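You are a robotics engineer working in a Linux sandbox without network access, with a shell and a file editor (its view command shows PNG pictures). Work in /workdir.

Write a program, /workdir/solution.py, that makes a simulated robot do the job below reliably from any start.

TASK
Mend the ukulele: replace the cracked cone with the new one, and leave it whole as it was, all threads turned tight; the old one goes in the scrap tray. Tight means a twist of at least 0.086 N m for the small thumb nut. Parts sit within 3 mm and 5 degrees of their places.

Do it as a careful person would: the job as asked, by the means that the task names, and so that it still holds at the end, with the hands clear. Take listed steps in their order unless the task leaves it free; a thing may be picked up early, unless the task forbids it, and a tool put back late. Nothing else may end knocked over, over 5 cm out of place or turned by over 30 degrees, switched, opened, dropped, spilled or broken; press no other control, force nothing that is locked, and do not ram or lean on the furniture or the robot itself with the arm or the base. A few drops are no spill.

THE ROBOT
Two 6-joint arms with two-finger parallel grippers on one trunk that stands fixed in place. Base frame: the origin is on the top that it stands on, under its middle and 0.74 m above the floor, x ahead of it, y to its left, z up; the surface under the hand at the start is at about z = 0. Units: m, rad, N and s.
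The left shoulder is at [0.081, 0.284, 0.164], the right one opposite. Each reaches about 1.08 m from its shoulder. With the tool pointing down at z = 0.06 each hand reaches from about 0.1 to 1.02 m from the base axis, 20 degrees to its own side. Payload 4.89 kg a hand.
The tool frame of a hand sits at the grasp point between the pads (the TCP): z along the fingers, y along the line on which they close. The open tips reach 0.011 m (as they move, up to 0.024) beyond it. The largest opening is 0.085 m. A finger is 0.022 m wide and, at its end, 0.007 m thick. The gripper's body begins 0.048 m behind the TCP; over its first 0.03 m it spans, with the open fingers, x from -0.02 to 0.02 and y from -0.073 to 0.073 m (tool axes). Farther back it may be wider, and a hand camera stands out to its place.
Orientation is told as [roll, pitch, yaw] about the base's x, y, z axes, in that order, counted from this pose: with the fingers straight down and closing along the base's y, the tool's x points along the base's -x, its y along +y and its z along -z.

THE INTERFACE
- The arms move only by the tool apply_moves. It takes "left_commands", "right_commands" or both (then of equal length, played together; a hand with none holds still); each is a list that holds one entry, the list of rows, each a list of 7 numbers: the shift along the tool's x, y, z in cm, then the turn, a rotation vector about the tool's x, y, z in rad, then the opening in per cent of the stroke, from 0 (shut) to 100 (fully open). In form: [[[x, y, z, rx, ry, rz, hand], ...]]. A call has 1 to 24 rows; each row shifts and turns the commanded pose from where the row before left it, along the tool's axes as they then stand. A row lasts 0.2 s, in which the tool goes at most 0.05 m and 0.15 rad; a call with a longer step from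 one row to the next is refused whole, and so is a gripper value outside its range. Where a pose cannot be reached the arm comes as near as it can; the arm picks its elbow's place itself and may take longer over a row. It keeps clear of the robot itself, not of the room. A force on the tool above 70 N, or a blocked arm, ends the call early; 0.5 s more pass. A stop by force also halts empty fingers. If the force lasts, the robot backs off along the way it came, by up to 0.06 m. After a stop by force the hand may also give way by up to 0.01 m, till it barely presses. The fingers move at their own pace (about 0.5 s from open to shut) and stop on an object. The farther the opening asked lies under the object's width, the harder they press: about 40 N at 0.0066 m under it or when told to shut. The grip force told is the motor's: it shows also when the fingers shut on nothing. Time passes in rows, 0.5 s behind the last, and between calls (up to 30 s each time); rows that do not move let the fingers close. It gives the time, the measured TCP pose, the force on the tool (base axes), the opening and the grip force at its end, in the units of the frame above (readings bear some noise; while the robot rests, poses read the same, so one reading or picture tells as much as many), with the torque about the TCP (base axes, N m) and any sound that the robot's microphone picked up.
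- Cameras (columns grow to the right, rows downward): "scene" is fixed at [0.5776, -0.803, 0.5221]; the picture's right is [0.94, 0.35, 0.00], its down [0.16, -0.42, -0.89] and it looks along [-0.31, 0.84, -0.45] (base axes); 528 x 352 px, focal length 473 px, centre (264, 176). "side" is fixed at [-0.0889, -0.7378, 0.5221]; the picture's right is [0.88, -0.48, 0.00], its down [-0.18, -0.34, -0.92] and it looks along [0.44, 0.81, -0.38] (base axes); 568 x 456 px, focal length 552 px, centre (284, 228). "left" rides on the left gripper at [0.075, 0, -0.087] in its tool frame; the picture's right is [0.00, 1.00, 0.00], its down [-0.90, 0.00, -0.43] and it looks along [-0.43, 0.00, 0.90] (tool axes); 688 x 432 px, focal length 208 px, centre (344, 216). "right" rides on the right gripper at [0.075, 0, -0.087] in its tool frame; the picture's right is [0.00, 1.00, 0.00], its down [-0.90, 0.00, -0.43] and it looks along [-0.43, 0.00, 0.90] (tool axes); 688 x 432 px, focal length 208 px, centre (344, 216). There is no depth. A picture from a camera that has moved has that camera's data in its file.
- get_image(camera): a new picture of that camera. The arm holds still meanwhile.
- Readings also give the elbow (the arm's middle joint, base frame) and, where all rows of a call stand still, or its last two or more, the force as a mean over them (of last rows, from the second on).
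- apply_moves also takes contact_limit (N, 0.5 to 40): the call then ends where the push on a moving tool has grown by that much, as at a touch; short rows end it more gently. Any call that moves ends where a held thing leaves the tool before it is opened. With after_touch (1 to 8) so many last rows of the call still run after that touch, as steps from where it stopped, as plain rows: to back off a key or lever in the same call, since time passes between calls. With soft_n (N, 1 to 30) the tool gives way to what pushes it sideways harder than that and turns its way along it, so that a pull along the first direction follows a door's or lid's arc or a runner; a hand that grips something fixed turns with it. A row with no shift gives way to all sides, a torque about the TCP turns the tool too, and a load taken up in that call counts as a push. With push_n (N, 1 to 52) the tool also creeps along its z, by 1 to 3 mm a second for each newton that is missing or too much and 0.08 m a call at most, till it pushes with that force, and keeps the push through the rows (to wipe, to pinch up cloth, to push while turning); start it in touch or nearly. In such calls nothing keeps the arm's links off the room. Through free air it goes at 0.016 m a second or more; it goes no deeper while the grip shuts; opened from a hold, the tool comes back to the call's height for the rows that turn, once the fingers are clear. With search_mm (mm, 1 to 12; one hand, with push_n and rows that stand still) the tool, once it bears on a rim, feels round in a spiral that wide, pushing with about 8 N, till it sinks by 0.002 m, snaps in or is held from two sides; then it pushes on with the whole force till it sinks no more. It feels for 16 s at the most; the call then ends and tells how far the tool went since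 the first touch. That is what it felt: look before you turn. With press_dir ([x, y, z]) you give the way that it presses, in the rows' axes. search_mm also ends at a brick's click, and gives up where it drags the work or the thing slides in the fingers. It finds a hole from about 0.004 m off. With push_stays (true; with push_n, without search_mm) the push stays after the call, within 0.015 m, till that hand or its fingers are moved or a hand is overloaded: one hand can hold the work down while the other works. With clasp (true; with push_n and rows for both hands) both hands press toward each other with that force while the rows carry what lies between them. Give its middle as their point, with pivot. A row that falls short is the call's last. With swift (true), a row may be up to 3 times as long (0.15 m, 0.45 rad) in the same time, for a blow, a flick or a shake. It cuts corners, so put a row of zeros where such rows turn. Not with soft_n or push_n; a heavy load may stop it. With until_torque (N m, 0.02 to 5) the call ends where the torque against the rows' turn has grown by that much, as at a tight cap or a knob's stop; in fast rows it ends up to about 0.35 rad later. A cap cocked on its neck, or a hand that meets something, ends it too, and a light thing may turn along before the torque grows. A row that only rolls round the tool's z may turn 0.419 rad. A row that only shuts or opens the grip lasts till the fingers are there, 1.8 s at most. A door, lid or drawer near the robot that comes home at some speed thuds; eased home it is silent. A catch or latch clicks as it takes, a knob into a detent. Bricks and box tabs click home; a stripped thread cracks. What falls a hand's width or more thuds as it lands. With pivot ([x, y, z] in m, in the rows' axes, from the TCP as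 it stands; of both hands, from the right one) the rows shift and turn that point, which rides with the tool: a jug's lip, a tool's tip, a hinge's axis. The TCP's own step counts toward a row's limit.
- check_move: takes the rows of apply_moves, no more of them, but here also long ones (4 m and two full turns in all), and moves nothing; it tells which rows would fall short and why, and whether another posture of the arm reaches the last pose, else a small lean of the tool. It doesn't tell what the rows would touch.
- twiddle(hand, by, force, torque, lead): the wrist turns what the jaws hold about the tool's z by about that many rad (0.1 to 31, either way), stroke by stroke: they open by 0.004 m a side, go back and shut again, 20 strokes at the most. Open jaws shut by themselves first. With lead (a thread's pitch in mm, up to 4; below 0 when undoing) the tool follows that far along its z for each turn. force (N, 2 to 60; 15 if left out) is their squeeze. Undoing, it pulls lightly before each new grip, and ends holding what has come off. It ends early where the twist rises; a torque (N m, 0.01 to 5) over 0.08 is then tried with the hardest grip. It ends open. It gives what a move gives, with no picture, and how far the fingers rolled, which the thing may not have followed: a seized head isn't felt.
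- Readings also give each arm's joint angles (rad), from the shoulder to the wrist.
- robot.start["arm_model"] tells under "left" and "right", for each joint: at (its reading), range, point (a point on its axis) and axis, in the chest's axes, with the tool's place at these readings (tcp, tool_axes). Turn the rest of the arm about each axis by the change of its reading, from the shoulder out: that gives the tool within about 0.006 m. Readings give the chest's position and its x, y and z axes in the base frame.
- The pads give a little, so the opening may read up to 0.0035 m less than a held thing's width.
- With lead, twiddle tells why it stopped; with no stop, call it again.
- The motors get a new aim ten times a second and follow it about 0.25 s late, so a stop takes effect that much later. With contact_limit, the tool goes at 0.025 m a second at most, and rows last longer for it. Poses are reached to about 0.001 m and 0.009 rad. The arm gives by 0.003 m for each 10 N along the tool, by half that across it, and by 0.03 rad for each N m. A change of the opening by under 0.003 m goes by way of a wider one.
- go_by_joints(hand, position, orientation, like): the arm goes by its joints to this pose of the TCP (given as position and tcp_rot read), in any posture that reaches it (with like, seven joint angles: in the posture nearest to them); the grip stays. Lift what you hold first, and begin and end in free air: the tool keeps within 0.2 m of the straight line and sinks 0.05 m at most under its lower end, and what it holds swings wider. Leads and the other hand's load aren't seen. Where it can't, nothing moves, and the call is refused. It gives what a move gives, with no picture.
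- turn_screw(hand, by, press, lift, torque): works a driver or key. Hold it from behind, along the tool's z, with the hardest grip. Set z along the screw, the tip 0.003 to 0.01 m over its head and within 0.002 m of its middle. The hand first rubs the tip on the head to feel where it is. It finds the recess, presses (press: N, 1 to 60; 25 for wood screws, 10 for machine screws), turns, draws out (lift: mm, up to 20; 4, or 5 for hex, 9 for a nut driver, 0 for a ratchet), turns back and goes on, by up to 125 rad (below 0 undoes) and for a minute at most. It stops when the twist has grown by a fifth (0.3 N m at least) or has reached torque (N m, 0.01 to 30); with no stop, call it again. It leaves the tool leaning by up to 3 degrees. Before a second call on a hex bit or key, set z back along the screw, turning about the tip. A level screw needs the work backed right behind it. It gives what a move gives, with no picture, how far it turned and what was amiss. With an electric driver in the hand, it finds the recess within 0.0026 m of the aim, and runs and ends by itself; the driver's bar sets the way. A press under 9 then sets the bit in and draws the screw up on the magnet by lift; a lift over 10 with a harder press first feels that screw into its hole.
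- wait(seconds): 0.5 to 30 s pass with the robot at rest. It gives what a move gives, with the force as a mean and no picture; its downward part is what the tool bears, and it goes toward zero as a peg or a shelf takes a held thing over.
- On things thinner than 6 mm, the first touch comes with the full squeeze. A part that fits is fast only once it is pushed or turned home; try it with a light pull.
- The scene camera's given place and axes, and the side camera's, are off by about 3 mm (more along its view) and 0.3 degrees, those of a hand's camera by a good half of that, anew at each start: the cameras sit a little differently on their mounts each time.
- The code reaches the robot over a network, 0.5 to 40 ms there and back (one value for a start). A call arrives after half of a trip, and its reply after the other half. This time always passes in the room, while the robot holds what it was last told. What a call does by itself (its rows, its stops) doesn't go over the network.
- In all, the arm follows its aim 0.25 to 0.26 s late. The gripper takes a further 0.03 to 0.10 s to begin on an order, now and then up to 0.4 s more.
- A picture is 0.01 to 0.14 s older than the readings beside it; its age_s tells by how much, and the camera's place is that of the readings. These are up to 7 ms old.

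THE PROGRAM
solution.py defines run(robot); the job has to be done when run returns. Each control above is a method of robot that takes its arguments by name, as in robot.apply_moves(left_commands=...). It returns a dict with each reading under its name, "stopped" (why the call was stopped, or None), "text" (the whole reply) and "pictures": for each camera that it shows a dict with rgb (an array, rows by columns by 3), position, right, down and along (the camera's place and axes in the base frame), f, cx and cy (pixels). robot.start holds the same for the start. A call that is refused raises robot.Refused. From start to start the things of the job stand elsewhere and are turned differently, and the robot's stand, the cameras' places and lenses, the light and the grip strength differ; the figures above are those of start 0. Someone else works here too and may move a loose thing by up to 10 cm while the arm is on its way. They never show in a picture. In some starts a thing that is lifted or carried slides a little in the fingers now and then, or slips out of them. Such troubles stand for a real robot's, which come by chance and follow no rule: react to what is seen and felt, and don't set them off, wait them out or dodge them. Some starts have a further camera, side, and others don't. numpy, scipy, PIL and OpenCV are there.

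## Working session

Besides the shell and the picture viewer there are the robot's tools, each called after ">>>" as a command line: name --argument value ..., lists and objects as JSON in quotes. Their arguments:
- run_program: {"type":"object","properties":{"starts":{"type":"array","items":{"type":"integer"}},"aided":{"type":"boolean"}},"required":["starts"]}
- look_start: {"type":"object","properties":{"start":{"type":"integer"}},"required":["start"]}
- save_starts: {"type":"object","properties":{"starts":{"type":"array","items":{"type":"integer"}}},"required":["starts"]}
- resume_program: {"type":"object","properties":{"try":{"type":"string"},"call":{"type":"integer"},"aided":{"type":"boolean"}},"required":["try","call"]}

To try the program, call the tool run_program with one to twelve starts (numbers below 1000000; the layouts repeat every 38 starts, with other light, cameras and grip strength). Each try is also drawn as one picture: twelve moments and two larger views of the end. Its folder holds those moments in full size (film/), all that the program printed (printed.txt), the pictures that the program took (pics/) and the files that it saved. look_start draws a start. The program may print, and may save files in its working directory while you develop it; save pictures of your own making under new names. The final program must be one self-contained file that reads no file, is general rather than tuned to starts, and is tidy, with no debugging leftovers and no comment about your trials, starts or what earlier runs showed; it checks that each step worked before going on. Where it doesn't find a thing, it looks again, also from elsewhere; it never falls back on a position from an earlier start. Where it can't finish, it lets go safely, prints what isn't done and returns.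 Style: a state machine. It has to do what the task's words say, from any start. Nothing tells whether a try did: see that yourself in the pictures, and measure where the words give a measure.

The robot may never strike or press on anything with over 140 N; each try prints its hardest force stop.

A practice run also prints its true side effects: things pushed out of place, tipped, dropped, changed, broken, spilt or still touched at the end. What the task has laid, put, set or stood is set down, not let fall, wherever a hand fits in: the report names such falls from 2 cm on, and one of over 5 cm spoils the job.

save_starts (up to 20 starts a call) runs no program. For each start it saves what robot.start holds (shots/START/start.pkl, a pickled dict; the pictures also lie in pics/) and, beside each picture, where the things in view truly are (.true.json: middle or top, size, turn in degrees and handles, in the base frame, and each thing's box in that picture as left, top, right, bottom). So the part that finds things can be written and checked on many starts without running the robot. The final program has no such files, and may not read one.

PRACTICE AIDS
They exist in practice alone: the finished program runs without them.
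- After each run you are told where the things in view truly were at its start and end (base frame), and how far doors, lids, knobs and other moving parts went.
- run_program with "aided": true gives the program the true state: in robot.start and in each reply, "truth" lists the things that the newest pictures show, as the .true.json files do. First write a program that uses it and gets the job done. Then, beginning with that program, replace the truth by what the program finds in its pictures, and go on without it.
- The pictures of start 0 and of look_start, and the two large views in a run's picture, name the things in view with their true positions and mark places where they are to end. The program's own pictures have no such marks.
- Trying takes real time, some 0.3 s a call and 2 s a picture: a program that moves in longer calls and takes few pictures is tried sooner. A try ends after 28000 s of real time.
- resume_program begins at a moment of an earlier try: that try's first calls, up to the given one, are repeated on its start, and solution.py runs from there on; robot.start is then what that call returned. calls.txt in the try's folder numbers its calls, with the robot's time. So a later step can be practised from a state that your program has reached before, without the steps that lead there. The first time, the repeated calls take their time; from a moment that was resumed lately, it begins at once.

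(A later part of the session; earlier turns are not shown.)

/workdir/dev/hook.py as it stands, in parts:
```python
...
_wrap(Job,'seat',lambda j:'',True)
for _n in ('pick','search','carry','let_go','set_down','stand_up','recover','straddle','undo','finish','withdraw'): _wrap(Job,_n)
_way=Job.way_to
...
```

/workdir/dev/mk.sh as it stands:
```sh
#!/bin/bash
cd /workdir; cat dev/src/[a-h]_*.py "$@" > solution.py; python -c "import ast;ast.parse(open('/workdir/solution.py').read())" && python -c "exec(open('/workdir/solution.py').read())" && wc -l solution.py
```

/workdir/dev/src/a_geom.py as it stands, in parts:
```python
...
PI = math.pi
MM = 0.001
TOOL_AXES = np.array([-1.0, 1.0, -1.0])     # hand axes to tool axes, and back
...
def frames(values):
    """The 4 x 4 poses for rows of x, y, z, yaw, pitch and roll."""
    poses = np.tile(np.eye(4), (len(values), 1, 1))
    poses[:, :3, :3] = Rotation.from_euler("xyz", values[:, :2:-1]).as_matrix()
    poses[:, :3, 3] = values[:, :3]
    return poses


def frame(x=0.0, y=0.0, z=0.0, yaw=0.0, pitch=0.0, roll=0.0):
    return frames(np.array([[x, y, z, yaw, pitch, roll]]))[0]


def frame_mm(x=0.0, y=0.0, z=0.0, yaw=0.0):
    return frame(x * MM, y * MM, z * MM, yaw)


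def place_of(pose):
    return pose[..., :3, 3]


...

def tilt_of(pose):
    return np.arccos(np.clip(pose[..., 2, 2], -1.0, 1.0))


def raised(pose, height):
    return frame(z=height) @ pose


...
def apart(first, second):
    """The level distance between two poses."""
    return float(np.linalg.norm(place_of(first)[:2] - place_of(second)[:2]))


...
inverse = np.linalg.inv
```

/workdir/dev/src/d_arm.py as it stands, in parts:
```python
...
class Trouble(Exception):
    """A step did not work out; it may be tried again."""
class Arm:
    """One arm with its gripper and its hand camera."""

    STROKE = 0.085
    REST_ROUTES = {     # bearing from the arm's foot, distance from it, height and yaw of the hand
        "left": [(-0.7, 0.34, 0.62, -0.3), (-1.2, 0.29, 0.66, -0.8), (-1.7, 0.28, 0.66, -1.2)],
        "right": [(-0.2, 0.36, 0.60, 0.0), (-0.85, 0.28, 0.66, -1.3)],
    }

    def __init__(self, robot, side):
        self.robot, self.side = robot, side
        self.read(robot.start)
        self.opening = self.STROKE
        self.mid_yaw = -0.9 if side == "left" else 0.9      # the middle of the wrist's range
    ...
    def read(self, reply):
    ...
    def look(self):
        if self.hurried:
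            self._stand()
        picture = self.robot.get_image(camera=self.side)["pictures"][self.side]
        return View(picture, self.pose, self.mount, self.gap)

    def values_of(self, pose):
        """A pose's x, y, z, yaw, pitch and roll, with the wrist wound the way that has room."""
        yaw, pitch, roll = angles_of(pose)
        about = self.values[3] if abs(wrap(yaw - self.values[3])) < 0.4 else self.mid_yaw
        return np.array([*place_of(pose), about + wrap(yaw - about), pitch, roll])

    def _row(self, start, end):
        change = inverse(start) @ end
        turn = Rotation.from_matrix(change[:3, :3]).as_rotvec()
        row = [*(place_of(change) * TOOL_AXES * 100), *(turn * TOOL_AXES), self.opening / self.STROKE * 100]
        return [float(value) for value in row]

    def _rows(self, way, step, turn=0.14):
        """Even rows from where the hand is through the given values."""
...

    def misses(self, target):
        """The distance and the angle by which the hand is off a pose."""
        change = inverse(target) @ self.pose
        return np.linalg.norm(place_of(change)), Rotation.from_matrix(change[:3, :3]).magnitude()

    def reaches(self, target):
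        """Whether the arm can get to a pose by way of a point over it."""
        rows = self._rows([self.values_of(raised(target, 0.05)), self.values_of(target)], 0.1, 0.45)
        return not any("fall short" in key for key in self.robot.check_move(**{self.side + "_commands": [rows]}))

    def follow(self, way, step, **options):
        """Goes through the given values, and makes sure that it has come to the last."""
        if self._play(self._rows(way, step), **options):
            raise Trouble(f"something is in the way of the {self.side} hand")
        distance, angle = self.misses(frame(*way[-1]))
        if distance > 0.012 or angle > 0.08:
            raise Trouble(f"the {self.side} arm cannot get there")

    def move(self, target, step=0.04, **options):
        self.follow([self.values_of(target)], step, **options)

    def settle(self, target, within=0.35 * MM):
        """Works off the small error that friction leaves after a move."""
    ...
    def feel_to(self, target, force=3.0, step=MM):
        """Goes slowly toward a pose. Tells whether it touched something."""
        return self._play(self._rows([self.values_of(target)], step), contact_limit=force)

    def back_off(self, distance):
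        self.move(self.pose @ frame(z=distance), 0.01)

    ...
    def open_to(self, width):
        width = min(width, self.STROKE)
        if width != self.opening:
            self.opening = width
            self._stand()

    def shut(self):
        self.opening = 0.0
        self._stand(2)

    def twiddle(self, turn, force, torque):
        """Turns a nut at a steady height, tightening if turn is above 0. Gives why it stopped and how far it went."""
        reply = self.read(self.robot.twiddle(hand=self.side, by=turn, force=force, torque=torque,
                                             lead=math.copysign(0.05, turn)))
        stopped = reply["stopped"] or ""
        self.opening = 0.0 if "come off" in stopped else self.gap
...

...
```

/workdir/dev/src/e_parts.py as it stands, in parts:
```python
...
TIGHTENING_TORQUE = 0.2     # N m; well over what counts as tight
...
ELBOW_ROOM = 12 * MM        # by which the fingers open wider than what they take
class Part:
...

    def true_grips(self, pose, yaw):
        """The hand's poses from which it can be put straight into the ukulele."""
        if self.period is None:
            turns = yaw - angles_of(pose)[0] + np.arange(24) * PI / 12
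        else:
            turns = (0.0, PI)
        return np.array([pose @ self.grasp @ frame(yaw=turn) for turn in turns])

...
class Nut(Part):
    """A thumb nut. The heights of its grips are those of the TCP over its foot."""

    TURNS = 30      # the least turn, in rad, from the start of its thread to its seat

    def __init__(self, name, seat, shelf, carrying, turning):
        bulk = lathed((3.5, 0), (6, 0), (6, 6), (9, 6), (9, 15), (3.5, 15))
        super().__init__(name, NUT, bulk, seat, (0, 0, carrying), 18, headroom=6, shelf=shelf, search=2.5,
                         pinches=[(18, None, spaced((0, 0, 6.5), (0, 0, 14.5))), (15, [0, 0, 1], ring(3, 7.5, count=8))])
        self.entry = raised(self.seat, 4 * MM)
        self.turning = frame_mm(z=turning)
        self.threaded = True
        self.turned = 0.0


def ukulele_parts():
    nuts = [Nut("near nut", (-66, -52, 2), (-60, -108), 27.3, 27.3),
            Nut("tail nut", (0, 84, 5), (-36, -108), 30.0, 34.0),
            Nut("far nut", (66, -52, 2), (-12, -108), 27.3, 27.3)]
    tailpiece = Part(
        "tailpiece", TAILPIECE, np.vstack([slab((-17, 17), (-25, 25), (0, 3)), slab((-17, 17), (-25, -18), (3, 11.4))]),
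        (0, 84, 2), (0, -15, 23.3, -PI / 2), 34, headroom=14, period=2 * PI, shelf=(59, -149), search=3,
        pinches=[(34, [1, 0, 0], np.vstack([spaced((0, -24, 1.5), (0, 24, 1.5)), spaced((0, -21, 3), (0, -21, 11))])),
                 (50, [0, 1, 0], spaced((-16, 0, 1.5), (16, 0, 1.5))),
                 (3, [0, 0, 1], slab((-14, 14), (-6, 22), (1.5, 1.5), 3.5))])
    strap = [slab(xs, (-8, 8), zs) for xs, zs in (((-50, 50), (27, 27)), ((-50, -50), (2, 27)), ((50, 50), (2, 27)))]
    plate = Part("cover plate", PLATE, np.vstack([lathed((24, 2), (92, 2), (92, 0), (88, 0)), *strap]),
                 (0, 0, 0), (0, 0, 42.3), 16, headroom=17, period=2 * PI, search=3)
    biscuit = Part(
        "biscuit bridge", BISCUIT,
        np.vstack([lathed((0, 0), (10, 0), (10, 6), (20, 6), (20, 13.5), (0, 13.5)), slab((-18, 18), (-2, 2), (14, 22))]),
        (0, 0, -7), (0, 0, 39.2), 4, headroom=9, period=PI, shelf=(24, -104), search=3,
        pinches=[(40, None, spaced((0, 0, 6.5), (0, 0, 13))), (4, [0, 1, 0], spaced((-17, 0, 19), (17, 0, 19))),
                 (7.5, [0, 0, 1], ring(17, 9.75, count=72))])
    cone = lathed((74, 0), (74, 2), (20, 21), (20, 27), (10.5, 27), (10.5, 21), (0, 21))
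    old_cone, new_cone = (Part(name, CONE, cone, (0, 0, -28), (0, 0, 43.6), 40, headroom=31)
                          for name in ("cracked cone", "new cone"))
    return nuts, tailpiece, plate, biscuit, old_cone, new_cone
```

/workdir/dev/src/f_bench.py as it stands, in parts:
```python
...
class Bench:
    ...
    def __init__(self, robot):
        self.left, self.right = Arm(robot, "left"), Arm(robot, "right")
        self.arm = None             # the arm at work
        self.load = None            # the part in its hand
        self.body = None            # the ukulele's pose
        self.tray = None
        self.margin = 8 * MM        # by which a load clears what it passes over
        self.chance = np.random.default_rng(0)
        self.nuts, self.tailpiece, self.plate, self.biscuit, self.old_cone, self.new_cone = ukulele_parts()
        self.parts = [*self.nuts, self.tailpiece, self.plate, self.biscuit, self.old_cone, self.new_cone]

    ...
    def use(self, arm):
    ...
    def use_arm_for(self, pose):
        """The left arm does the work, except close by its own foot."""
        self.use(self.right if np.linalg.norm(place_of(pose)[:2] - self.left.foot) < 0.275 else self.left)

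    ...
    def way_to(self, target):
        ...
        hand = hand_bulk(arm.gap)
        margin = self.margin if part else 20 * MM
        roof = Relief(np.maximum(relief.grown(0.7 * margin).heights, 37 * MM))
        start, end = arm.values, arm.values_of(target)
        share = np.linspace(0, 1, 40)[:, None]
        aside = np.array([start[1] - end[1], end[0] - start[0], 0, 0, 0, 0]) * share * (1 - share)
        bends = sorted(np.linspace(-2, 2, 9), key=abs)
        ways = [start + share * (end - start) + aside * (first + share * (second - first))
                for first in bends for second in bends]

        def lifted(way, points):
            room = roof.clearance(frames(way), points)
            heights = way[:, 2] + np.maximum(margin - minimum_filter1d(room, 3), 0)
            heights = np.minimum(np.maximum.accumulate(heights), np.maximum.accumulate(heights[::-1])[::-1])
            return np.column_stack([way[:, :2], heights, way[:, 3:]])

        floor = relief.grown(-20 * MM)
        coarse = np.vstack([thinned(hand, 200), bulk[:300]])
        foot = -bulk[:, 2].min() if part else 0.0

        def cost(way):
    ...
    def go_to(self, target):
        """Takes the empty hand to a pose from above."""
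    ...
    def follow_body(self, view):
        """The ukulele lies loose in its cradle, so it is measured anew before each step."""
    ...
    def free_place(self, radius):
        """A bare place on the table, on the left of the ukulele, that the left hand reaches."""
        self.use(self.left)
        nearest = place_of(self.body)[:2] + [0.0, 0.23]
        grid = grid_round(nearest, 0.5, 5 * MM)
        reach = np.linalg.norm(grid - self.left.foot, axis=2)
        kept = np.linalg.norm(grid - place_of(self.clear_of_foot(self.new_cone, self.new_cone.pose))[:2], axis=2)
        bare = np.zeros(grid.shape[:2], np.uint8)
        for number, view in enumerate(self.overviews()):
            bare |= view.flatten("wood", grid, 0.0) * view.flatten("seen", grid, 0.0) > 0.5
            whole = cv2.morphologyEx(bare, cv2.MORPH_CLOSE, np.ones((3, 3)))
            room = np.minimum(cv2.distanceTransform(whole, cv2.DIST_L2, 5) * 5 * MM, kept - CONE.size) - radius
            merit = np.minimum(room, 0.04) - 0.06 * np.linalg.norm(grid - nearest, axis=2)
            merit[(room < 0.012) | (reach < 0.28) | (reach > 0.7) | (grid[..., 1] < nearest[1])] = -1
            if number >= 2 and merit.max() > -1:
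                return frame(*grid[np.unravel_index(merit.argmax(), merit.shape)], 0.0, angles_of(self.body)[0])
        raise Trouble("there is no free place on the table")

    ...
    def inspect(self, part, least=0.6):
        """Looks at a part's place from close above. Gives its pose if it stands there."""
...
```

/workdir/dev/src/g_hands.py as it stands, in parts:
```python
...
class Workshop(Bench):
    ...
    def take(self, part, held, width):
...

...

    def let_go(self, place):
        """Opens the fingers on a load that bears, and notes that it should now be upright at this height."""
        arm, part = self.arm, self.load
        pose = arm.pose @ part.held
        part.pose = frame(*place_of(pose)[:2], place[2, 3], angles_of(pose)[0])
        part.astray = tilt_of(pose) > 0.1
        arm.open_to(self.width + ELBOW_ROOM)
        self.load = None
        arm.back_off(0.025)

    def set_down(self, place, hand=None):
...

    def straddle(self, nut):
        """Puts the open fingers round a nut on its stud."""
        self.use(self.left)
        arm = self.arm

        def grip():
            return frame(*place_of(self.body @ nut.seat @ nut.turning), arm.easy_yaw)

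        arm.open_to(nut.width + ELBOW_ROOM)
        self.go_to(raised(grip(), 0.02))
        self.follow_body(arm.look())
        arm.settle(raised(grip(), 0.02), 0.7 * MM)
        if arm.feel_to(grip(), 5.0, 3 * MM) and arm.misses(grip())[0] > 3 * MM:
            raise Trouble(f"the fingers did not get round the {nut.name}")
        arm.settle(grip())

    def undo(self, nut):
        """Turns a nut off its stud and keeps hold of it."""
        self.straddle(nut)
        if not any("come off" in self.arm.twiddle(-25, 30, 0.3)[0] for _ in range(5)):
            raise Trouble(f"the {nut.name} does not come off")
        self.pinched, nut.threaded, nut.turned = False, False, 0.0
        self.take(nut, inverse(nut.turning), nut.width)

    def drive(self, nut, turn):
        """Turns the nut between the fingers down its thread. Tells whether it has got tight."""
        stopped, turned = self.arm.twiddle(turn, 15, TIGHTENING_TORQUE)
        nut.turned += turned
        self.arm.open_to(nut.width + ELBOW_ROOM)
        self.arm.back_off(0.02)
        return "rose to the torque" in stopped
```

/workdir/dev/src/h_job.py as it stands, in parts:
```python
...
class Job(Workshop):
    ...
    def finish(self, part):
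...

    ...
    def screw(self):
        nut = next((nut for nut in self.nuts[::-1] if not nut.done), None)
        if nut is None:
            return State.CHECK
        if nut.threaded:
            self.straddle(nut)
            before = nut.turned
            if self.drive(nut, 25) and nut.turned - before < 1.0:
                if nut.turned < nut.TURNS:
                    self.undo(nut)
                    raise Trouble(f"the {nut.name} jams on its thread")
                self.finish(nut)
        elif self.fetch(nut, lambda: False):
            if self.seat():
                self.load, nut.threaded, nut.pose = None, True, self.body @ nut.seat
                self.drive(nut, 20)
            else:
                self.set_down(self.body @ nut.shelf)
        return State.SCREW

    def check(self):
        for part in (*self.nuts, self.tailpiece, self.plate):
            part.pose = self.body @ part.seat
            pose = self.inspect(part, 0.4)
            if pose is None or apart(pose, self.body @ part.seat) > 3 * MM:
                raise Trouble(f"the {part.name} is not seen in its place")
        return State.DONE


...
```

```bash
cd /workdir; python - <<'E'
import re
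def sub(f,a,b,n=1):
    p='dev/src/'+f;s=open(p).read();assert s.count(a)==n,(f,a,s.count(a));open(p,'w').write(s.replace(a,b))
s=open('dev/src/d_arm.py').read()
i=s.index('    def _row(self');j=s.index('    def misses(self')
s=s[:i]+'''    def _poses(self, way, step, turn=0.14):
        """Evenly spaced poses from where the hand is through the given values."""
        way = np.vstack([self.values, way])
        legs = np.diff(way, axis=0)
        lengths = np.maximum(np.linalg.norm(legs[:, :3], axis=1) / step, abs(legs[:, 3:]).sum(1) / turn)
        run = np.cumsum([0.0, *(lengths + 1e-9)])
        marks = np.linspace(0, run[-1], math.ceil(run[-1]) + 1)
        return frames(np.stack([np.interp(marks, run, column) for column in way.T], axis=1))

    def _commands(self, poses):
        changes = inverse(poses[:-1]) @ poses[1:]
        turns = Rotation.from_matrix(changes[:, :3, :3]).as_rotvec()
        rows = np.column_stack([place_of(changes) * TOOL_AXES * 100, turns * TOOL_AXES,
                                np.full(len(changes), self.opening / self.STROKE * 100)])
        return {self.side + "_commands": [rows.tolist()]}

    def _play(self, poses, **options):
        """Goes from pose to pose. Tells whether a touch that was asked for ended the move."""
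        last = inverse(poses[-2]) @ poses[-1]
        self.hurried = np.linalg.norm(place_of(last)) > 6 * MM or angle_of(last) > 0.03
        for first in range(0, len(poses) - 1, 24):
            lot = poses[first:first + 25]
            stopped = self.read(self.robot.apply_moves(**self._commands(lot), **options))["stopped"]
            if stopped and "left the tool" in stopped:
                raise Trouble("the part left the fingers")
            if stopped and not options:
                raise Trouble(f"the {self.side} arm was stopped on its way")
            if stopped:
                return True
            distance, angle = self.misses(lot[-1])
            if distance > 0.012 or angle > 0.08:
                raise Trouble(f"the {self.side} arm cannot get there")
        return False

    def _stand(self, count=1, **options):
        return self._play(np.array([self.pose] * (count + 1)), **options)

'''+s[j:]
open('dev/src/d_arm.py','w').write(s)
sub('d_arm.py','Rotation.from_matrix(change[:3, :3]).magnitude()','angle_of(change)')
sub('a_geom.py','def tilt_of(pose):','''def angle_of(pose):
    return Rotation.from_matrix(pose[:3, :3]).magnitude()


def tilt_of(pose):''')
sub('d_arm.py','''        rows = self._rows([self.values_of(raised(target, 0.05)), self.values_of(target)], 0.1, 0.45)
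        return not any("fall short" in key for key in self.robot.check_move(**{self.side + "_commands": [rows]}))
''','''        poses = self._poses([self.values_of(raised(target, 0.05)), self.values_of(target)], 0.1, 0.45)
        return not any("fall short" in key for key in self.robot.check_move(**self._commands(poses)))
''')
sub('d_arm.py','''        """Goes through the given values, and makes sure that it has come to the last."""
        if self._play(self._rows(way, step), **options):
            raise Trouble(f"something is in the way of the {self.side} hand")
        distance, angle = self.misses(frame(*way[-1]))
        if distance > 0.012 or angle > 0.08:
            raise Trouble(f"the {self.side} arm cannot get there")
''','''        """Goes through the given values, where nothing should be in the way."""
        if self._play(self._poses(way, step), **options):
            raise Trouble(f"something is in the way of the {self.side} hand")
''')
sub('d_arm.py','self._rows(','self._poses(',2)
sub('d_arm.py','''    STROKE = 0.085
''','''    STROKE = 0.085
    NEAREST = 0.275     # how close to its own foot the hand can work
''')
sub('f_bench.py','< 0.275 else','< Arm.NEAREST else')
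sub('f_bench.py','(reach < 0.28)','(reach < Arm.NEAREST + 0.01)')
sub('f_bench.py','''                for first in bends for second in bends]

''','''                for first in bends for second in bends]
        room = np.linalg.norm(np.array(ways)[..., :2] - arm.foot, axis=2).min(axis=1)
        ways = [way for way, gap in zip(ways, room) if gap >= min(Arm.NEAREST, room.max() - MM)]

''')
sub('e_parts.py','''    """A thumb nut. The heights of its grips are those of the TCP over its foot."""

    TURNS = 30      # the least turn, in rad, from the start of its thread to its seat
''','''    """A thumb nut. The heights of its grips are those of the TCP over its foot."""

    THREAD = 38.0   # the turn in rad from the start of its thread to its seat
''')
sub('e_parts.py','30.0, 34.0','32.0, 34.2')
sub('e_parts.py','''        self.turning = frame_mm(z=turning)
        self.threaded = True
        self.turned = 0.0
''','''        self.turning = frame_mm(z=turning)
        self.threaded = True
        self.turned = self.THREAD

    def turning_place(self, body):
        """Where the TCP is to be for turning it, as far down its thread as it is now."""
        return place_of(body @ self.seat @ self.turning) + [0, 0, 3 * MM * max(1 - self.turned / self.THREAD, 0)]
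''')
s=open('dev/src/g_hands.py').read()
i=s.index('    def straddle(self')
s=s[:i]+'''    def straddle(self, nut):
        """Puts the open fingers round a nut on its stud."""
        self.use(self.left)
        arm = self.arm
        arm.open_to(nut.width + ELBOW_ROOM)
        self.go_to(raised(frame(*nut.turning_place(self.body), arm.easy_yaw), 0.02))
        self.follow_body(arm.look())
        hand = frame(*nut.turning_place(self.body), arm.easy_yaw)
        arm.settle(raised(hand, 0.02), 0.7 * MM)
        if arm.feel_to(hand, 5.0, 3 * MM) and arm.misses(hand)[0] > 3 * MM:
            raise Trouble(f"the fingers did not get round the {nut.name}")
        arm.settle(hand)

    def release(self, width):
        self.arm.open_to(width + ELBOW_ROOM)
        self.arm.back_off(0.02)

    def undo(self, nut):
        """Turns a nut off its stud and keeps hold of it."""
        self.straddle(nut)
        if not any("come off" in self.arm.twiddle(-25, 30, LOOSENING_TORQUE)[0] for _ in range(5)):
            raise Trouble(f"the {nut.name} does not come off")
        self.pinched, nut.threaded, nut.turned = False, False, 0.0
        self.take(nut, inverse(nut.turning), nut.width)

    def drive(self, nut):
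        """Turns the nut between the fingers down its thread. Tells whether it has got tight.

        The nut draws the hand down with it, so the height is put right after each turn.
        """
        arm = self.arm
        for _ in range(7):
            stopped, turned = arm.twiddle(2 * PI, 15, TIGHTENING_TORQUE)
            nut.turned += turned
            if stopped:
                break
            arm.settle(raised(arm.pose, nut.turning_place(self.body)[2] - arm.pose[2, 3]), 0.2 * MM)
        self.release(nut.width)
        return "rose to the torque" in stopped

    def square(self, part, nut):
        """Slackens a nut and squeezes the part under it straight."""
        self.straddle(nut)
        nut.turned -= self.arm.twiddle(-PI, 30, LOOSENING_TORQUE)[1]
        self.release(nut.width)
        self.arm.open_to(part.width + ELBOW_ROOM)
        hand = raised(part.true_grips(self.body @ part.seat, 0.0)[0], MM)
        self.go_to(hand)
        self.arm.settle(hand)
        self.arm.shut()
        self.release(part.width)
'''
open('dev/src/g_hands.py','w').write(s)
sub('g_hands.py','''        arm.open_to(self.width + ELBOW_ROOM)
        self.load = None
        arm.back_off(0.025)
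''','''        self.load = None
        self.release(self.width)
''')
sub('g_hands.py','''    def release(self, width):
        self.arm.open_to(width + ELBOW_ROOM)
        self.arm.back_off(0.02)

''','')
sub('g_hands.py','''    def let_go(self, place):''','''    def release(self, width):
        self.arm.open_to(width + ELBOW_ROOM)
        self.arm.back_off(0.025)

    def let_go(self, place):''')
sub('e_parts.py','''LEANS = ''','''LOOSENING_TORQUE = 0.6
LEANS = ''')
sub('e_parts.py','''    def true_grips(self, pose, yaw):''','''    def true_grips(self, pose, yaw):''')
sub('h_job.py','''            if self.drive(nut, 25) and nut.turned - before < 1.0:
                if nut.turned < nut.TURNS:
                    self.undo(nut)
                    raise Trouble(f"the {nut.name} jams on its thread")
                self.finish(nut)
''','''            if self.drive(nut) and nut.turned - before < 1.0:
                self.accept(nut)
''')
sub('h_job.py','self.drive(nut, 20)','self.drive(nut)')
sub('h_job.py','''    def check(self):''','''    def accept(self, nut):
        """Makes sure that a nut that turns no farther is home, and that what it clamps lies straight."""
        if nut.turned < 0.8 * nut.THREAD:
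            self.undo(nut)
            raise Trouble(f"the {nut.name} jams on its thread")
        part = self.tailpiece
        if apart(nut.seat, part.seat) < MM and self.tries < self.TRIES - 4:
            pose = self.inspect(part, 0.4)
            if pose is not None and angle_of(inverse(self.body) @ pose) > 0.05:
                self.square(part, nut)
                raise Trouble(f"the {part.name} has turned with the nut")
        self.finish(nut)

    def check(self):''')
E
sed -i "s/'straddle','undo',/'straddle','undo','square',/" dev/hook.py; dev/mk.sh dev/hook.py
```

```text
1717 solution.py
```

>>> run_program --starts '[2,3,6,8,9,13,19,22,25,26,27,5]' --aided true

```text
start 2: the program ran to its end; ended at 1860 s after 657 calls; force stops 0; side effects: none; picture: runs/015_start2/film.png
truly, at the start (base frame, m): new cone middle [0.071, 0.178, 0.014], turned -166.0 degrees; biscuit bridge middle [0.307, -0.02, 0.077], turned -90.0 degrees; cover plate middle [0.307, -0.02, 0.086], turned -90.0 degrees; tailpiece middle [0.307, 0.064, 0.081], turned -90.0 degrees; small thumb nut middle [0.307, 0.064, 0.086], turned -90.0 degrees; small thumb nut middle [0.373, -0.072, 0.083], turned -90.0 degrees; small thumb nut middle [0.241, -0.072, 0.083], turned -90.0 degrees; cracked cone middle [0.307, -0.02, 0.059], turned -90.0 degrees; scrap tray top [0.377, 0.242, 0.004], turned -96.0 degrees; leaflet middle [0.587, -0.106, 0.133], turned -96.0 degrees; scrap tray middle [0.377, 0.242, 0.018], turned -96.0 degrees; resonator ukulele middle [0.307, -0.218, 0.047], turned -90.0 degrees
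truly, at the end (base frame, m): new cone middle [0.305, -0.017, 0.059], turned -166.0 degrees; biscuit bridge middle [0.305, -0.017, 0.077], turned -90.0 degrees; cover plate middle [0.305, -0.017, 0.086], turned -90.0 degrees; tailpiece middle [0.304, 0.067, 0.081], turned -90.0 degrees; small thumb nut middle [0.304, 0.067, 0.085], turned -135.0 degrees; small thumb nut middle [0.371, -0.068, 0.082], turned -123.0 degrees; small thumb nut middle [0.239, -0.069, 0.082], turned -131.0 degrees; cracked cone middle [0.377, 0.243, 0.018], turned -89.0 degrees; scrap tray top [0.377, 0.242, 0.004], turned -96.0 degrees; resonator ukulele middle [0.307, -0.215, 0.047], turned -89.0 degrees; leaflet middle [0.587, -0.106, 0.133], turned -96.0 degrees
The ukulele is mended.

start 3: the program ran to its end; ended at 891 s after 305 calls; force stops 0; side effects: none; picture: runs/015_start3/film.png
truly, at the start (base frame, m): new cone middle [0.079, 0.27, 0.014], turned 78.0 degrees; biscuit bridge middle [0.307, -0.02, 0.077], turned -90.0 degrees; cover plate middle [0.307, -0.02, 0.086], turned -90.0 degrees; tailpiece middle [0.307, 0.064, 0.081], turned -90.0 degrees; small thumb nut middle [0.307, 0.064, 0.086], turned -90.0 degrees; small thumb nut middle [0.373, -0.072, 0.083], turned -90.0 degrees; small thumb nut middle [0.241, -0.072, 0.083], turned -90.0 degrees; cracked cone middle [0.307, -0.02, 0.059], turned -90.0 degrees; scrap tray top [0.524, 0.207, 0.004], turned -96.0 degrees; scrap tray middle [0.524, 0.207, 0.018], turned -96.0 degrees; leaflet middle [0.614, -0.152, 0.133], turned -93.0 degrees; resonator ukulele middle [0.307, -0.218, 0.047], turned -90.0 degrees
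truly, at the end (base frame, m): new cone middle [0.174, 0.164, 0.018], turned 76.0 degrees; biscuit bridge middle [0.33, -0.123, 0.084], turned -91.0 degrees; cover plate middle [0.305, 0.221, 0.013], turned -90.0 degrees; tailpiece middle [0.366, -0.169, 0.079], turned -90.0 degrees; small thumb nut middle [0.269, -0.127, 0.081], turned -98.0 degrees; small thumb nut middle [0.294, -0.128, 0.081], turned -89.0 degrees; small thumb nut middle [0.248, -0.127, 0.081], turned -86.0 degrees; cracked cone middle [0.525, 0.207, 0.018], turned -89.0 degrees; scrap tray top [0.524, 0.207, 0.004], turned -96.0 degrees; resonator ukulele middle [0.307, -0.216, 0.047], turned -90.0 degrees; scrap tray middle [0.524, 0.207, 0.018], turned -96.0 degrees
While trying to fit the new cone, the biscuit bridge, the cover plate and the tailpiece: the part left the fingers.
While trying to fit the new cone, the biscuit bridge, the cover plate and the tailpiece: the left arm was stopped on its way.
While trying to fit the new cone, the biscuit bridge, the cover plate and the tailpiece: the left arm was stopped on its way.
While trying to fit the new cone, the biscuit bridge, the cover plate and the tailpiece: the left arm was stopped on its way.
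While trying to fit the new cone, the biscuit bridge, the cover plate and the tailpiece: the left arm was stopped on its way.
While trying to fit the new cone, the biscuit bridge, the cover plate and the tailpiece: the left arm was stopped on its way.
While trying to fit the new cone, the biscuit bridge, the cover plate and the tailpiece: the left arm was stopped on its way.
While trying to fit the new cone, the biscuit bridge, the cover plate and the tailpiece: the left arm was stopped on its way.
While trying to fit the new cone, the biscuit bridge, the cover plate and the tailpiece: the left arm was stopped on its way.
While trying to fit the new cone, the biscuit bridge, the cover plate and the tailpiece: the left arm was stopped on its way.
While trying to fit the new cone, the biscuit bridge, the cover plate and the tailpiece: the left arm was stopped on its way.
While taking the hands clear: the left arm was stopped on its way.
Not done: fit the new cone, the biscuit bridge, the cover plate and the tailpiece; fit and tighten the thumb nuts; check the ukulele.

start 6: the program ran to its end; ended at 1823 s after 626 calls; force stops 0; side effects: none; picture: runs/015_start6/film.png
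truly, at the start (base frame, m): new cone middle [0.211, 0.258, 0.014], turned 99.0 degrees; biscuit bridge middle [0.307, -0.02, 0.077], turned -90.0 degrees; cover plate middle [0.307, -0.02, 0.086], turned -90.0 degrees; tailpiece middle [0.307, 0.064, 0.081], turned -90.0 degrees; small thumb nut middle [0.307, 0.064, 0.086], turned -90.0 degrees; small thumb nut middle [0.373, -0.072, 0.083], turned -90.0 degrees; small thumb nut middle [0.241, -0.072, 0.083], turned -90.0 degrees; cracked cone middle [0.307, -0.02, 0.059], turned -90.0 degrees; scrap tray top [0.549, 0.214, 0.004], turned -105.0 degrees; leaflet middle [0.605, -0.195, 0.133], turned -92.0 degrees; scrap tray middle [0.549, 0.214, 0.018], turned -105.0 degrees; resonator ukulele middle [0.307, -0.218, 0.047], turned -90.0 degrees
truly, at the end (base frame, m): new cone middle [0.302, -0.017, 0.059], turned 100.0 degrees; biscuit bridge middle [0.303, -0.017, 0.077], turned -89.0 degrees; cover plate middle [0.303, -0.018, 0.086], turned -88.0 degrees; tailpiece middle [0.301, 0.066, 0.081], turned -89.0 degrees; small thumb nut middle [0.301, 0.066, 0.085], turned -137.0 degrees; small thumb nut middle [0.37, -0.068, 0.082], turned -130.0 degrees; small thumb nut middle [0.238, -0.071, 0.082], turned -114.0 degrees; cracked cone middle [0.55, 0.216, 0.018], turned -84.0 degrees; scrap tray top [0.549, 0.214, 0.004], turned -105.0 degrees; resonator ukulele middle [0.308, -0.215, 0.047], turned -89.0 degrees
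While trying to put the cracked cone in the scrap tray: the scrap tray was not found.
The ukulele is mended.

start 8: the program ran to its end; ended at 1941 s after 720 calls; force stops 0; side effects: none; picture: runs/015_start8/film.png
truly, at the start (base frame, m): new cone middle [0.192, 0.223, 0.014], turned -102.0 degrees; biscuit bridge middle [0.307, -0.02, 0.077], turned -90.0 degrees; cover plate middle [0.307, -0.02, 0.086], turned -90.0 degrees; tailpiece middle [0.307, 0.064, 0.081], turned -90.0 degrees; small thumb nut middle [0.307, 0.064, 0.086], turned -90.0 degrees; small thumb nut middle [0.373, -0.072, 0.083], turned -90.0 degrees; small thumb nut middle [0.241, -0.072, 0.083], turned -90.0 degrees; cracked cone middle [0.307, -0.02, 0.059], turned -90.0 degrees; scrap tray top [0.474, 0.27, 0.004], turned -121.0 degrees; leaflet middle [0.623, -0.171, 0.133], turned -91.0 degrees; scrap tray middle [0.474, 0.27, 0.018], turned -121.0 degrees; resonator ukulele middle [0.307, -0.218, 0.047], turned -90.0 degrees
truly, at the end (base frame, m): new cone middle [0.303, -0.018, 0.059], turned -101.0 degrees; biscuit bridge middle [0.302, -0.017, 0.077], turned -89.0 degrees; cover plate middle [0.302, -0.017, 0.086], turned -88.0 degrees; tailpiece middle [0.299, 0.066, 0.081], turned -89.0 degrees; small thumb nut middle [0.299, 0.066, 0.085], turned -143.0 degrees; small thumb nut middle [0.37, -0.067, 0.082], turned -139.0 degrees; small thumb nut middle [0.238, -0.072, 0.082], turned -120.0 degrees; cracked cone middle [0.474, 0.271, 0.018], turned -89.0 degrees; scrap tray top [0.474, 0.27, 0.004], turned -121.0 degrees; resonator ukulele middle [0.309, -0.216, 0.047], turned -88.0 degrees
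The ukulele is mended.

start 9: the program ran to its end; ended at 1936 s after 749 calls; force stops 0; side effects: none; picture: runs/015_start9/film.png
truly, at the start (base frame, m): new cone middle [0.121, 0.208, 0.014], turned -147.0 degrees; biscuit bridge middle [0.307, -0.02, 0.077], turned -90.0 degrees; cover plate middle [0.307, -0.02, 0.086], turned -90.0 degrees; tailpiece middle [0.307, 0.064, 0.081], turned -90.0 degrees; small thumb nut middle [0.307, 0.064, 0.086], turned -90.0 degrees; small thumb nut middle [0.373, -0.072, 0.083], turned -90.0 degrees; small thumb nut middle [0.241, -0.072, 0.083], turned -90.0 degrees; cracked cone middle [0.307, -0.02, 0.059], turned -90.0 degrees; scrap tray top [0.406, 0.253, 0.004], turned -114.0 degrees; leaflet middle [0.609, -0.158, 0.133], turned -85.0 degrees; scrap tray middle [0.406, 0.253, 0.018], turned -114.0 degrees; resonator ukulele middle [0.307, -0.218, 0.047], turned -90.0 degrees
truly, at the end (base frame, m): new cone middle [0.303, -0.018, 0.059], turned -146.0 degrees; biscuit bridge middle [0.303, -0.019, 0.077], turned -89.0 degrees; cover plate middle [0.304, -0.018, 0.086], turned -89.0 degrees; tailpiece middle [0.301, 0.065, 0.081], turned -89.0 degrees; small thumb nut middle [0.301, 0.066, 0.085], turned -119.0 degrees; small thumb nut middle [0.37, -0.068, 0.082], turned -129.0 degrees; small thumb nut middle [0.238, -0.071, 0.082], turned -123.0 degrees; cracked cone middle [0.407, 0.255, 0.018], turned -89.0 degrees; scrap tray top [0.406, 0.253, 0.004], turned -114.0 degrees; resonator ukulele middle [0.307, -0.215, 0.047], turned -89.0 degrees
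While trying to take off the tailpiece, the cover plate and the biscuit bridge: the part left the fingers.
The ukulele is mended.

start 13: the program ran to its end; ended at 1940 s after 729 calls; force stops 0; side effects: none; picture: runs/015_start13/film.png
truly, at the start (base frame, m): new cone middle [0.084, 0.224, 0.014], turned -80.0 degrees; biscuit bridge middle [0.307, -0.02, 0.077], turned -90.0 degrees; cover plate middle [0.307, -0.02, 0.086], turned -90.0 degrees; tailpiece middle [0.307, 0.064, 0.081], turned -90.0 degrees; small thumb nut middle [0.307, 0.064, 0.086], turned -90.0 degrees; small thumb nut middle [0.373, -0.072, 0.083], turned -90.0 degrees; small thumb nut middle [0.241, -0.072, 0.083], turned -90.0 degrees; cracked cone middle [0.307, -0.02, 0.059], turned -90.0 degrees; scrap tray top [0.441, 0.276, 0.004], turned -76.0 degrees; leaflet middle [0.564, -0.103, 0.133], turned -95.0 degrees; scrap tray middle [0.441, 0.276, 0.018], turned -76.0 degrees; resonator ukulele middle [0.307, -0.218, 0.047], turned -90.0 degrees
truly, at the end (base frame, m): new cone middle [0.304, -0.017, 0.059], turned -79.0 degrees; biscuit bridge middle [0.304, -0.018, 0.077], turned -89.0 degrees; cover plate middle [0.303, -0.018, 0.086], turned -89.0 degrees; tailpiece middle [0.302, 0.066, 0.081], turned -89.0 degrees; small thumb nut middle [0.302, 0.067, 0.085], turned -141.0 degrees; small thumb nut middle [0.371, -0.068, 0.082], turned -113.0 degrees; small thumb nut middle [0.238, -0.07, 0.082], turned -118.0 degrees; cracked cone middle [0.441, 0.277, 0.018], turned -90.0 degrees; scrap tray top [0.441, 0.276, 0.004], turned -76.0 degrees; resonator ukulele middle [0.307, -0.215, 0.047], turned -89.0 degrees; leaflet middle [0.564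, -0.103, 0.133], turned -95.0 degrees
The ukulele is mended.

start 19: the program ran to its end; ended at 766 s after 205 calls; force stops 0; side effects: none; picture: runs/015_start19/film.png
truly, at the start (base frame, m): new cone middle [0.036, 0.189, 0.014], turned -171.0 degrees; biscuit bridge middle [0.257, -0.02, 0.077], turned -90.0 degrees; cover plate middle [0.257, -0.02, 0.086], turned -90.0 degrees; tailpiece middle [0.257, 0.064, 0.081], turned -90.0 degrees; small thumb nut middle [0.257, 0.064, 0.086], turned -90.0 degrees; small thumb nut middle [0.323, -0.072, 0.083], turned -90.0 degrees; small thumb nut middle [0.191, -0.072, 0.083], turned -90.0 degrees; cracked cone middle [0.257, -0.02, 0.059], turned -90.0 degrees; scrap tray top [0.372, 0.26, 0.004], turned -117.0 degrees; leaflet middle [0.515, -0.213, 0.133], turned -85.0 degrees; scrap tray middle [0.372, 0.26, 0.018], turned -117.0 degrees; resonator ukulele middle [0.257, -0.218, 0.047], turned -90.0 degrees
truly, at the end (base frame, m): new cone middle [0.036, 0.189, 0.014], turned -171.0 degrees; biscuit bridge middle [0.255, -0.018, 0.077], turned -90.0 degrees; cover plate middle [0.445, 0.436, 0.013], turned -91.0 degrees; tailpiece middle [0.315, -0.167, 0.079], turned -88.0 degrees; small thumb nut middle [0.219, -0.126, 0.081], turned -89.0 degrees; small thumb nut middle [0.243, -0.127, 0.081], turned -91.0 degrees; small thumb nut middle [0.197, -0.128, 0.081], turned -89.0 degrees; cracked cone middle [0.254, -0.018, 0.059], turned -89.0 degrees; scrap tray top [0.372, 0.26, 0.004], turned -117.0 degrees; scrap tray middle [0.372, 0.26, 0.018], turned -117.0 degrees
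While trying to take off the tailpiece, the cover plate and the biscuit bridge: something is in the way of the left hand.
While trying to take off the tailpiece, the cover plate and the biscuit bridge: something is in the way of the left hand.
While trying to take off the tailpiece, the cover plate and the biscuit bridge: something is in the way of the left hand.
While trying to take off the tailpiece, the cover plate and the biscuit bridge: something is in the way of the left hand.
While trying to take off the tailpiece, the cover plate and the biscuit bridge: something is in the way of the left hand.
While trying to take off the tailpiece, the cover plate and the biscuit bridge: something is in the way of the left hand.
While trying to take off the tailpiece, the cover plate and the biscuit bridge: something is in the way of the left hand.
While trying to take off the tailpiece, the cover plate and the biscuit bridge: something is in the way of the left hand.
While trying to take off the tailpiece, the cover plate and the biscuit bridge: something is in the way of the left hand.
While trying to take off the tailpiece, the cover plate and the biscuit bridge: something is in the way of the left hand.
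While trying to take off the tailpiece, the cover plate and the biscuit bridge: something is in the way of the left hand.
While trying to take off the tailpiece, the cover plate and the biscuit bridge: something is in the way of the left hand.
Not done: take off the tailpiece, the cover plate and the biscuit bridge; put the cracked cone in the scrap tray; fit the new cone, the biscuit bridge, the cover plate and the tailpiece; fit and tighten the thumb nuts; check the ukulele.

start 22: the program ran to its end; ended at 1821 s after 610 calls; force stops 0; side effects: none; picture: runs/015_start22/film.png
truly, at the start (base frame, m): new cone middle [0.013, 0.184, 0.014], turned 98.0 degrees; biscuit bridge middle [0.257, -0.02, 0.077], turned -90.0 degrees; cover plate middle [0.257, -0.02, 0.086], turned -90.0 degrees; tailpiece middle [0.257, 0.064, 0.081], turned -90.0 degrees; small thumb nut middle [0.257, 0.064, 0.086], turned -90.0 degrees; small thumb nut middle [0.323, -0.072, 0.083], turned -90.0 degrees; small thumb nut middle [0.191, -0.072, 0.083], turned -90.0 degrees; cracked cone middle [0.257, -0.02, 0.059], turned -90.0 degrees; scrap tray top [0.476, 0.217, 0.004], turned -105.0 degrees; leaflet middle [0.541, -0.177, 0.133], turned -93.0 degrees; scrap tray middle [0.476, 0.217, 0.018], turned -105.0 degrees; resonator ukulele middle [0.257, -0.218, 0.047], turned -90.0 degrees
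truly, at the end (base frame, m): new cone middle [0.253, -0.018, 0.059], turned 100.0 degrees; biscuit bridge middle [0.252, -0.018, 0.077], turned -89.0 degrees; cover plate middle [0.253, -0.018, 0.086], turned -88.0 degrees; tailpiece middle [0.251, 0.066, 0.081], turned -89.0 degrees; small thumb nut middle [0.251, 0.066, 0.085], turned 15.0 degrees; small thumb nut middle [0.32, -0.068, 0.082], turned 33.0 degrees; small thumb nut middle [0.188, -0.071, 0.082], turned -127.0 degrees; cracked cone middle [0.477, 0.218, 0.018], turned -90.0 degrees; scrap tray top [0.476, 0.217, 0.004], turned -105.0 degrees; resonator ukulele middle [0.257, -0.216, 0.047], turned -89.0 degrees
While trying to fit the new cone, the biscuit bridge, the cover plate and the tailpiece: the cover plate is not where it was seen.
The ukulele is mended.

start 25: the program ran to its end; ended at 785 s after 219 calls; force stops 0; side effects: none; picture: runs/015_start25/film.png
truly, at the start (base frame, m): new cone middle [0.24, 0.374, 0.014], turned -99.0 degrees; biscuit bridge middle [0.357, 0.03, 0.077], turned -90.0 degrees; cover plate middle [0.357, 0.03, 0.086], turned -90.0 degrees; tailpiece middle [0.357, 0.114, 0.081], turned -90.0 degrees; small thumb nut middle [0.357, 0.114, 0.086], turned -90.0 degrees; small thumb nut middle [0.423, -0.022, 0.083], turned -90.0 degrees; small thumb nut middle [0.291, -0.022, 0.083], turned -90.0 degrees; cracked cone middle [0.357, 0.03, 0.059], turned -90.0 degrees; scrap tray top [0.486, 0.328, 0.004], turned -108.0 degrees; leaflet middle [0.632, -0.105, 0.133], turned -90.0 degrees; resonator ukulele middle [0.357, -0.168, 0.047], turned -90.0 degrees; scrap tray middle [0.486, 0.328, 0.018], turned -108.0 degrees
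truly, at the end (base frame, m): new cone middle [0.24, 0.374, 0.014], turned -99.0 degrees; biscuit bridge middle [0.354, 0.032, 0.077], turned -89.0 degrees; cover plate middle [0.564, 0.487, 0.031], turned -92.0 degrees; tailpiece middle [0.415, -0.118, 0.079], turned -89.0 degrees; small thumb nut middle [0.32, -0.076, 0.081], turned -89.0 degrees; small thumb nut middle [0.342, -0.077, 0.081], turned -87.0 degrees; small thumb nut middle [0.297, -0.077, 0.081], turned -85.0 degrees; cracked cone middle [0.354, 0.032, 0.059], turned -89.0 degrees; scrap tray top [0.486, 0.328, 0.004], turned -108.0 degrees; scrap tray middle [0.486, 0.328, 0.018], turned -108.0 degrees
While trying to take off the tailpiece, the cover plate and the biscuit bridge: something is in the way of the left hand.
While trying to take off the tailpiece, the cover plate and the biscuit bridge: something is in the way of the left hand.
While trying to take off the tailpiece, the cover plate and the biscuit bridge: something is in the way of the left hand.
While trying to take off the tailpiece, the cover plate and the biscuit bridge: something is in the way of the left hand.
While trying to take off the tailpiece, the cover plate and the biscuit bridge: something is in the way of the left hand.
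While trying to take off the tailpiece, the cover plate and the biscuit bridge: something is in the way of the left hand.
While trying to take off the tailpiece, the cover plate and the biscuit bridge: something is in the way of the left hand.
While trying to take off the tailpiece, the cover plate and the biscuit bridge: something is in the way of the left hand.
While trying to take off the tailpiece, the cover plate and the biscuit bridge: something is in the way of the left hand.
While trying to take off the tailpiece, the cover plate and the biscuit bridge: something is in the way of the left hand.
While trying to take off the tailpiece, the cover plate and the biscuit bridge: something is in the way of the left hand.
While trying to take off the tailpiece, the cover plate and the biscuit bridge: something is in the way of the left hand.
While taking the hands clear: the left arm was stopped on its way.
Not done: take off the tailpiece, the cover plate and the biscuit bridge; put the cracked cone in the scrap tray; fit the new cone, the biscuit bridge, the cover plate and the tailpiece; fit and tighten the thumb nuts; check the ukulele.

start 26: the program ran to its end; ended at 761 s after 203 calls; force stops 0; side effects: none; picture: runs/015_start26/film.png
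truly, at the start (base frame, m): new cone middle [0.073, 0.244, 0.014], turned 167.0 degrees; biscuit bridge middle [0.257, -0.02, 0.077], turned -90.0 degrees; cover plate middle [0.257, -0.02, 0.086], turned -90.0 degrees; tailpiece middle [0.257, 0.064, 0.081], turned -90.0 degrees; small thumb nut middle [0.257, 0.064, 0.086], turned -90.0 degrees; small thumb nut middle [0.323, -0.072, 0.083], turned -90.0 degrees; small thumb nut middle [0.191, -0.072, 0.083], turned -90.0 degrees; cracked cone middle [0.257, -0.02, 0.059], turned -90.0 degrees; scrap tray top [0.391, 0.265, 0.004], turned -125.0 degrees; leaflet middle [0.57, -0.126, 0.133], turned -87.0 degrees; scrap tray middle [0.391, 0.265, 0.018], turned -125.0 degrees; resonator ukulele middle [0.257, -0.218, 0.047], turned -90.0 degrees
truly, at the end (base frame, m): new cone middle [0.073, 0.244, 0.014], turned 167.0 degrees; biscuit bridge middle [0.255, -0.019, 0.077], turned -90.0 degrees; cover plate middle [0.445, 0.436, 0.032], turned -92.0 degrees; tailpiece middle [0.316, -0.168, 0.079], turned -88.0 degrees; small thumb nut middle [0.221, -0.127, 0.081], turned -94.0 degrees; small thumb nut middle [0.244, -0.127, 0.081], turned -92.0 degrees; small thumb nut middle [0.197, -0.127, 0.081], turned -91.0 degrees; cracked cone middle [0.255, -0.019, 0.059], turned -90.0 degrees; scrap tray top [0.391, 0.264, 0.004], turned -125.0 degrees; scrap tray middle [0.391, 0.264, 0.018], turned -125.0 degrees
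While trying to take off the tailpiece, the cover plate and the biscuit bridge: something is in the way of the left hand.
While trying to take off the tailpiece, the cover plate and the biscuit bridge: something is in the way of the left hand.
While trying to take off the tailpiece, the cover plate and the biscuit bridge: something is in the way of the left hand.
While trying to take off the tailpiece, the cover plate and the biscuit bridge: something is in the way of the left hand.
While trying to take off the tailpiece, the cover plate and the biscuit bridge: something is in the way of the left hand.
While trying to take off the tailpiece, the cover plate and the biscuit bridge: something is in the way of the left hand.
While trying to take off the tailpiece, the cover plate and the biscuit bridge: something is in the way of the left hand.
While trying to take off the tailpiece, the cover plate and the biscuit bridge: something is in the way of the left hand.
While trying to take off the tailpiece, the cover plate and the biscuit bridge: something is in the way of the left hand.
While trying to take off the tailpiece, the cover plate and the biscuit bridge: something is in the way of the left hand.
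While trying to take off the tailpiece, the cover plate and the biscuit bridge: something is in the way of the left hand.
While trying to take off the tailpiece, the cover plate and the biscuit bridge: something is in the way of the left hand.
While taking the hands clear: the left arm was stopped on its way.
Not done: take off the tailpiece, the cover plate and the biscuit bridge; put the cracked cone in the scrap tray; fit the new cone, the biscuit bridge, the cover plate and the tailpiece; fit and tighten the thumb nuts; check the ukulele.

start 27: the program ran to its end; ended at 2141 s after 974 calls; force stops 0; side effects: none; picture: runs/015_start27/film.png
truly, at the start (base frame, m): new cone middle [0.091, 0.246, 0.014], turned 179.0 degrees; biscuit bridge middle [0.257, -0.02, 0.077], turned -90.0 degrees; cover plate middle [0.257, -0.02, 0.086], turned -90.0 degrees; tailpiece middle [0.257, 0.064, 0.081], turned -90.0 degrees; small thumb nut middle [0.257, 0.064, 0.086], turned -90.0 degrees; small thumb nut middle [0.323, -0.072, 0.083], turned -90.0 degrees; small thumb nut middle [0.191, -0.072, 0.083], turned -90.0 degrees; cracked cone middle [0.257, -0.02, 0.059], turned -90.0 degrees; scrap tray top [0.339, 0.287, 0.004], turned -124.0 degrees; leaflet middle [0.549, -0.216, 0.133], turned -90.0 degrees; scrap tray middle [0.339, 0.287, 0.018], turned -124.0 degrees; resonator ukulele middle [0.257, -0.218, 0.047], turned -90.0 degrees
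truly, at the end (base frame, m): new cone middle [0.254, -0.017, 0.059], turned 179.0 degrees; biscuit bridge middle [0.254, -0.017, 0.077], turned -89.0 degrees; cover plate middle [0.255, -0.017, 0.086], turned -89.0 degrees; tailpiece middle [0.253, 0.066, 0.081], turned -89.0 degrees; small thumb nut middle [0.253, 0.067, 0.085], turned 26.0 degrees; small thumb nut middle [0.322, -0.067, 0.082], turned -160.0 degrees; small thumb nut middle [0.116, -0.135, 0.009], turned -63.0 degrees; cracked cone middle [0.339, 0.288, 0.018], turned -89.0 degrees; scrap tray top [0.339, 0.287, 0.004], turned -124.0 degrees; resonator ukulele middle [0.259, -0.215, 0.047], turned -89.0 degrees
While trying to fit and tighten the thumb nuts: the fingers did not get round the near nut.
While trying to fit and tighten the thumb nuts: the fingers did not get round the near nut.
While trying to fit and tighten the thumb nuts: the fingers did not get round the near nut.
Not done: fit and tighten the thumb nuts; check the ukulele.

start 5: the program ran to its end; ended at 2025 s after 828 calls; force stops 0; side effects: none; picture: runs/015_start5/film.png
truly, at the start (base frame, m): new cone middle [0.192, 0.232, 0.014], turned -93.0 degrees; biscuit bridge middle [0.357, -0.02, 0.077], turned -90.0 degrees; cover plate middle [0.357, -0.02, 0.086], turned -90.0 degrees; tailpiece middle [0.357, 0.064, 0.081], turned -90.0 degrees; small thumb nut middle [0.357, 0.064, 0.086], turned -90.0 degrees; small thumb nut middle [0.423, -0.072, 0.083], turned -90.0 degrees; small thumb nut middle [0.291, -0.072, 0.083], turned -90.0 degrees; cracked cone middle [0.357, -0.02, 0.059], turned -90.0 degrees; scrap tray top [0.532, 0.266, 0.004], turned -105.0 degrees; leaflet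 middle [0.627, -0.137, 0.133], turned -93.0 degrees; scrap tray middle [0.532, 0.266, 0.018], turned -105.0 degrees; resonator ukulele middle [0.357, -0.218, 0.047], turned -90.0 degrees
truly, at the end (base frame, m): new cone middle [0.353, -0.018, 0.059], turned -92.0 degrees; biscuit bridge middle [0.353, -0.018, 0.077], turned -89.0 degrees; cover plate middle [0.353, -0.017, 0.086], turned -88.0 degrees; tailpiece middle [0.352, 0.067, 0.081], turned -88.0 degrees; small thumb nut middle [0.351, 0.067, 0.085], turned -131.0 degrees; small thumb nut middle [0.421, -0.068, 0.082], turned -138.0 degrees; small thumb nut middle [0.288, -0.071, 0.082], turned -161.0 degrees; cracked cone middle [0.532, 0.268, 0.018], turned -89.0 degrees; scrap tray top [0.532, 0.266, 0.004], turned -105.0 degrees; resonator ukulele middle [0.358, -0.215, 0.047], turned -89.0 degrees
While trying to check the ukulele: the tail nut is not seen in its place.
While trying to check the ukulele: the tail nut is not seen in its place.
While trying to check the ukulele: the tail nut is not seen in its place.
While trying to check the ukulele: the tail nut is not seen in its place.
While trying to check the ukulele: the tail nut is not seen in its place.
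While trying to check the ukulele: the tail nut is not seen in its place.
While trying to check the ukulele: the tail nut is not seen in its place.
While trying to check the ukulele: the tail nut is not seen in its place.
While trying to check the ukulele: the tail nut is not seen in its place.
While trying to check the ukulele: the tail nut is not seen in its place.
While trying to check the ukulele: the tail nut is not seen in its place.
Not done: check the ukulele.
```

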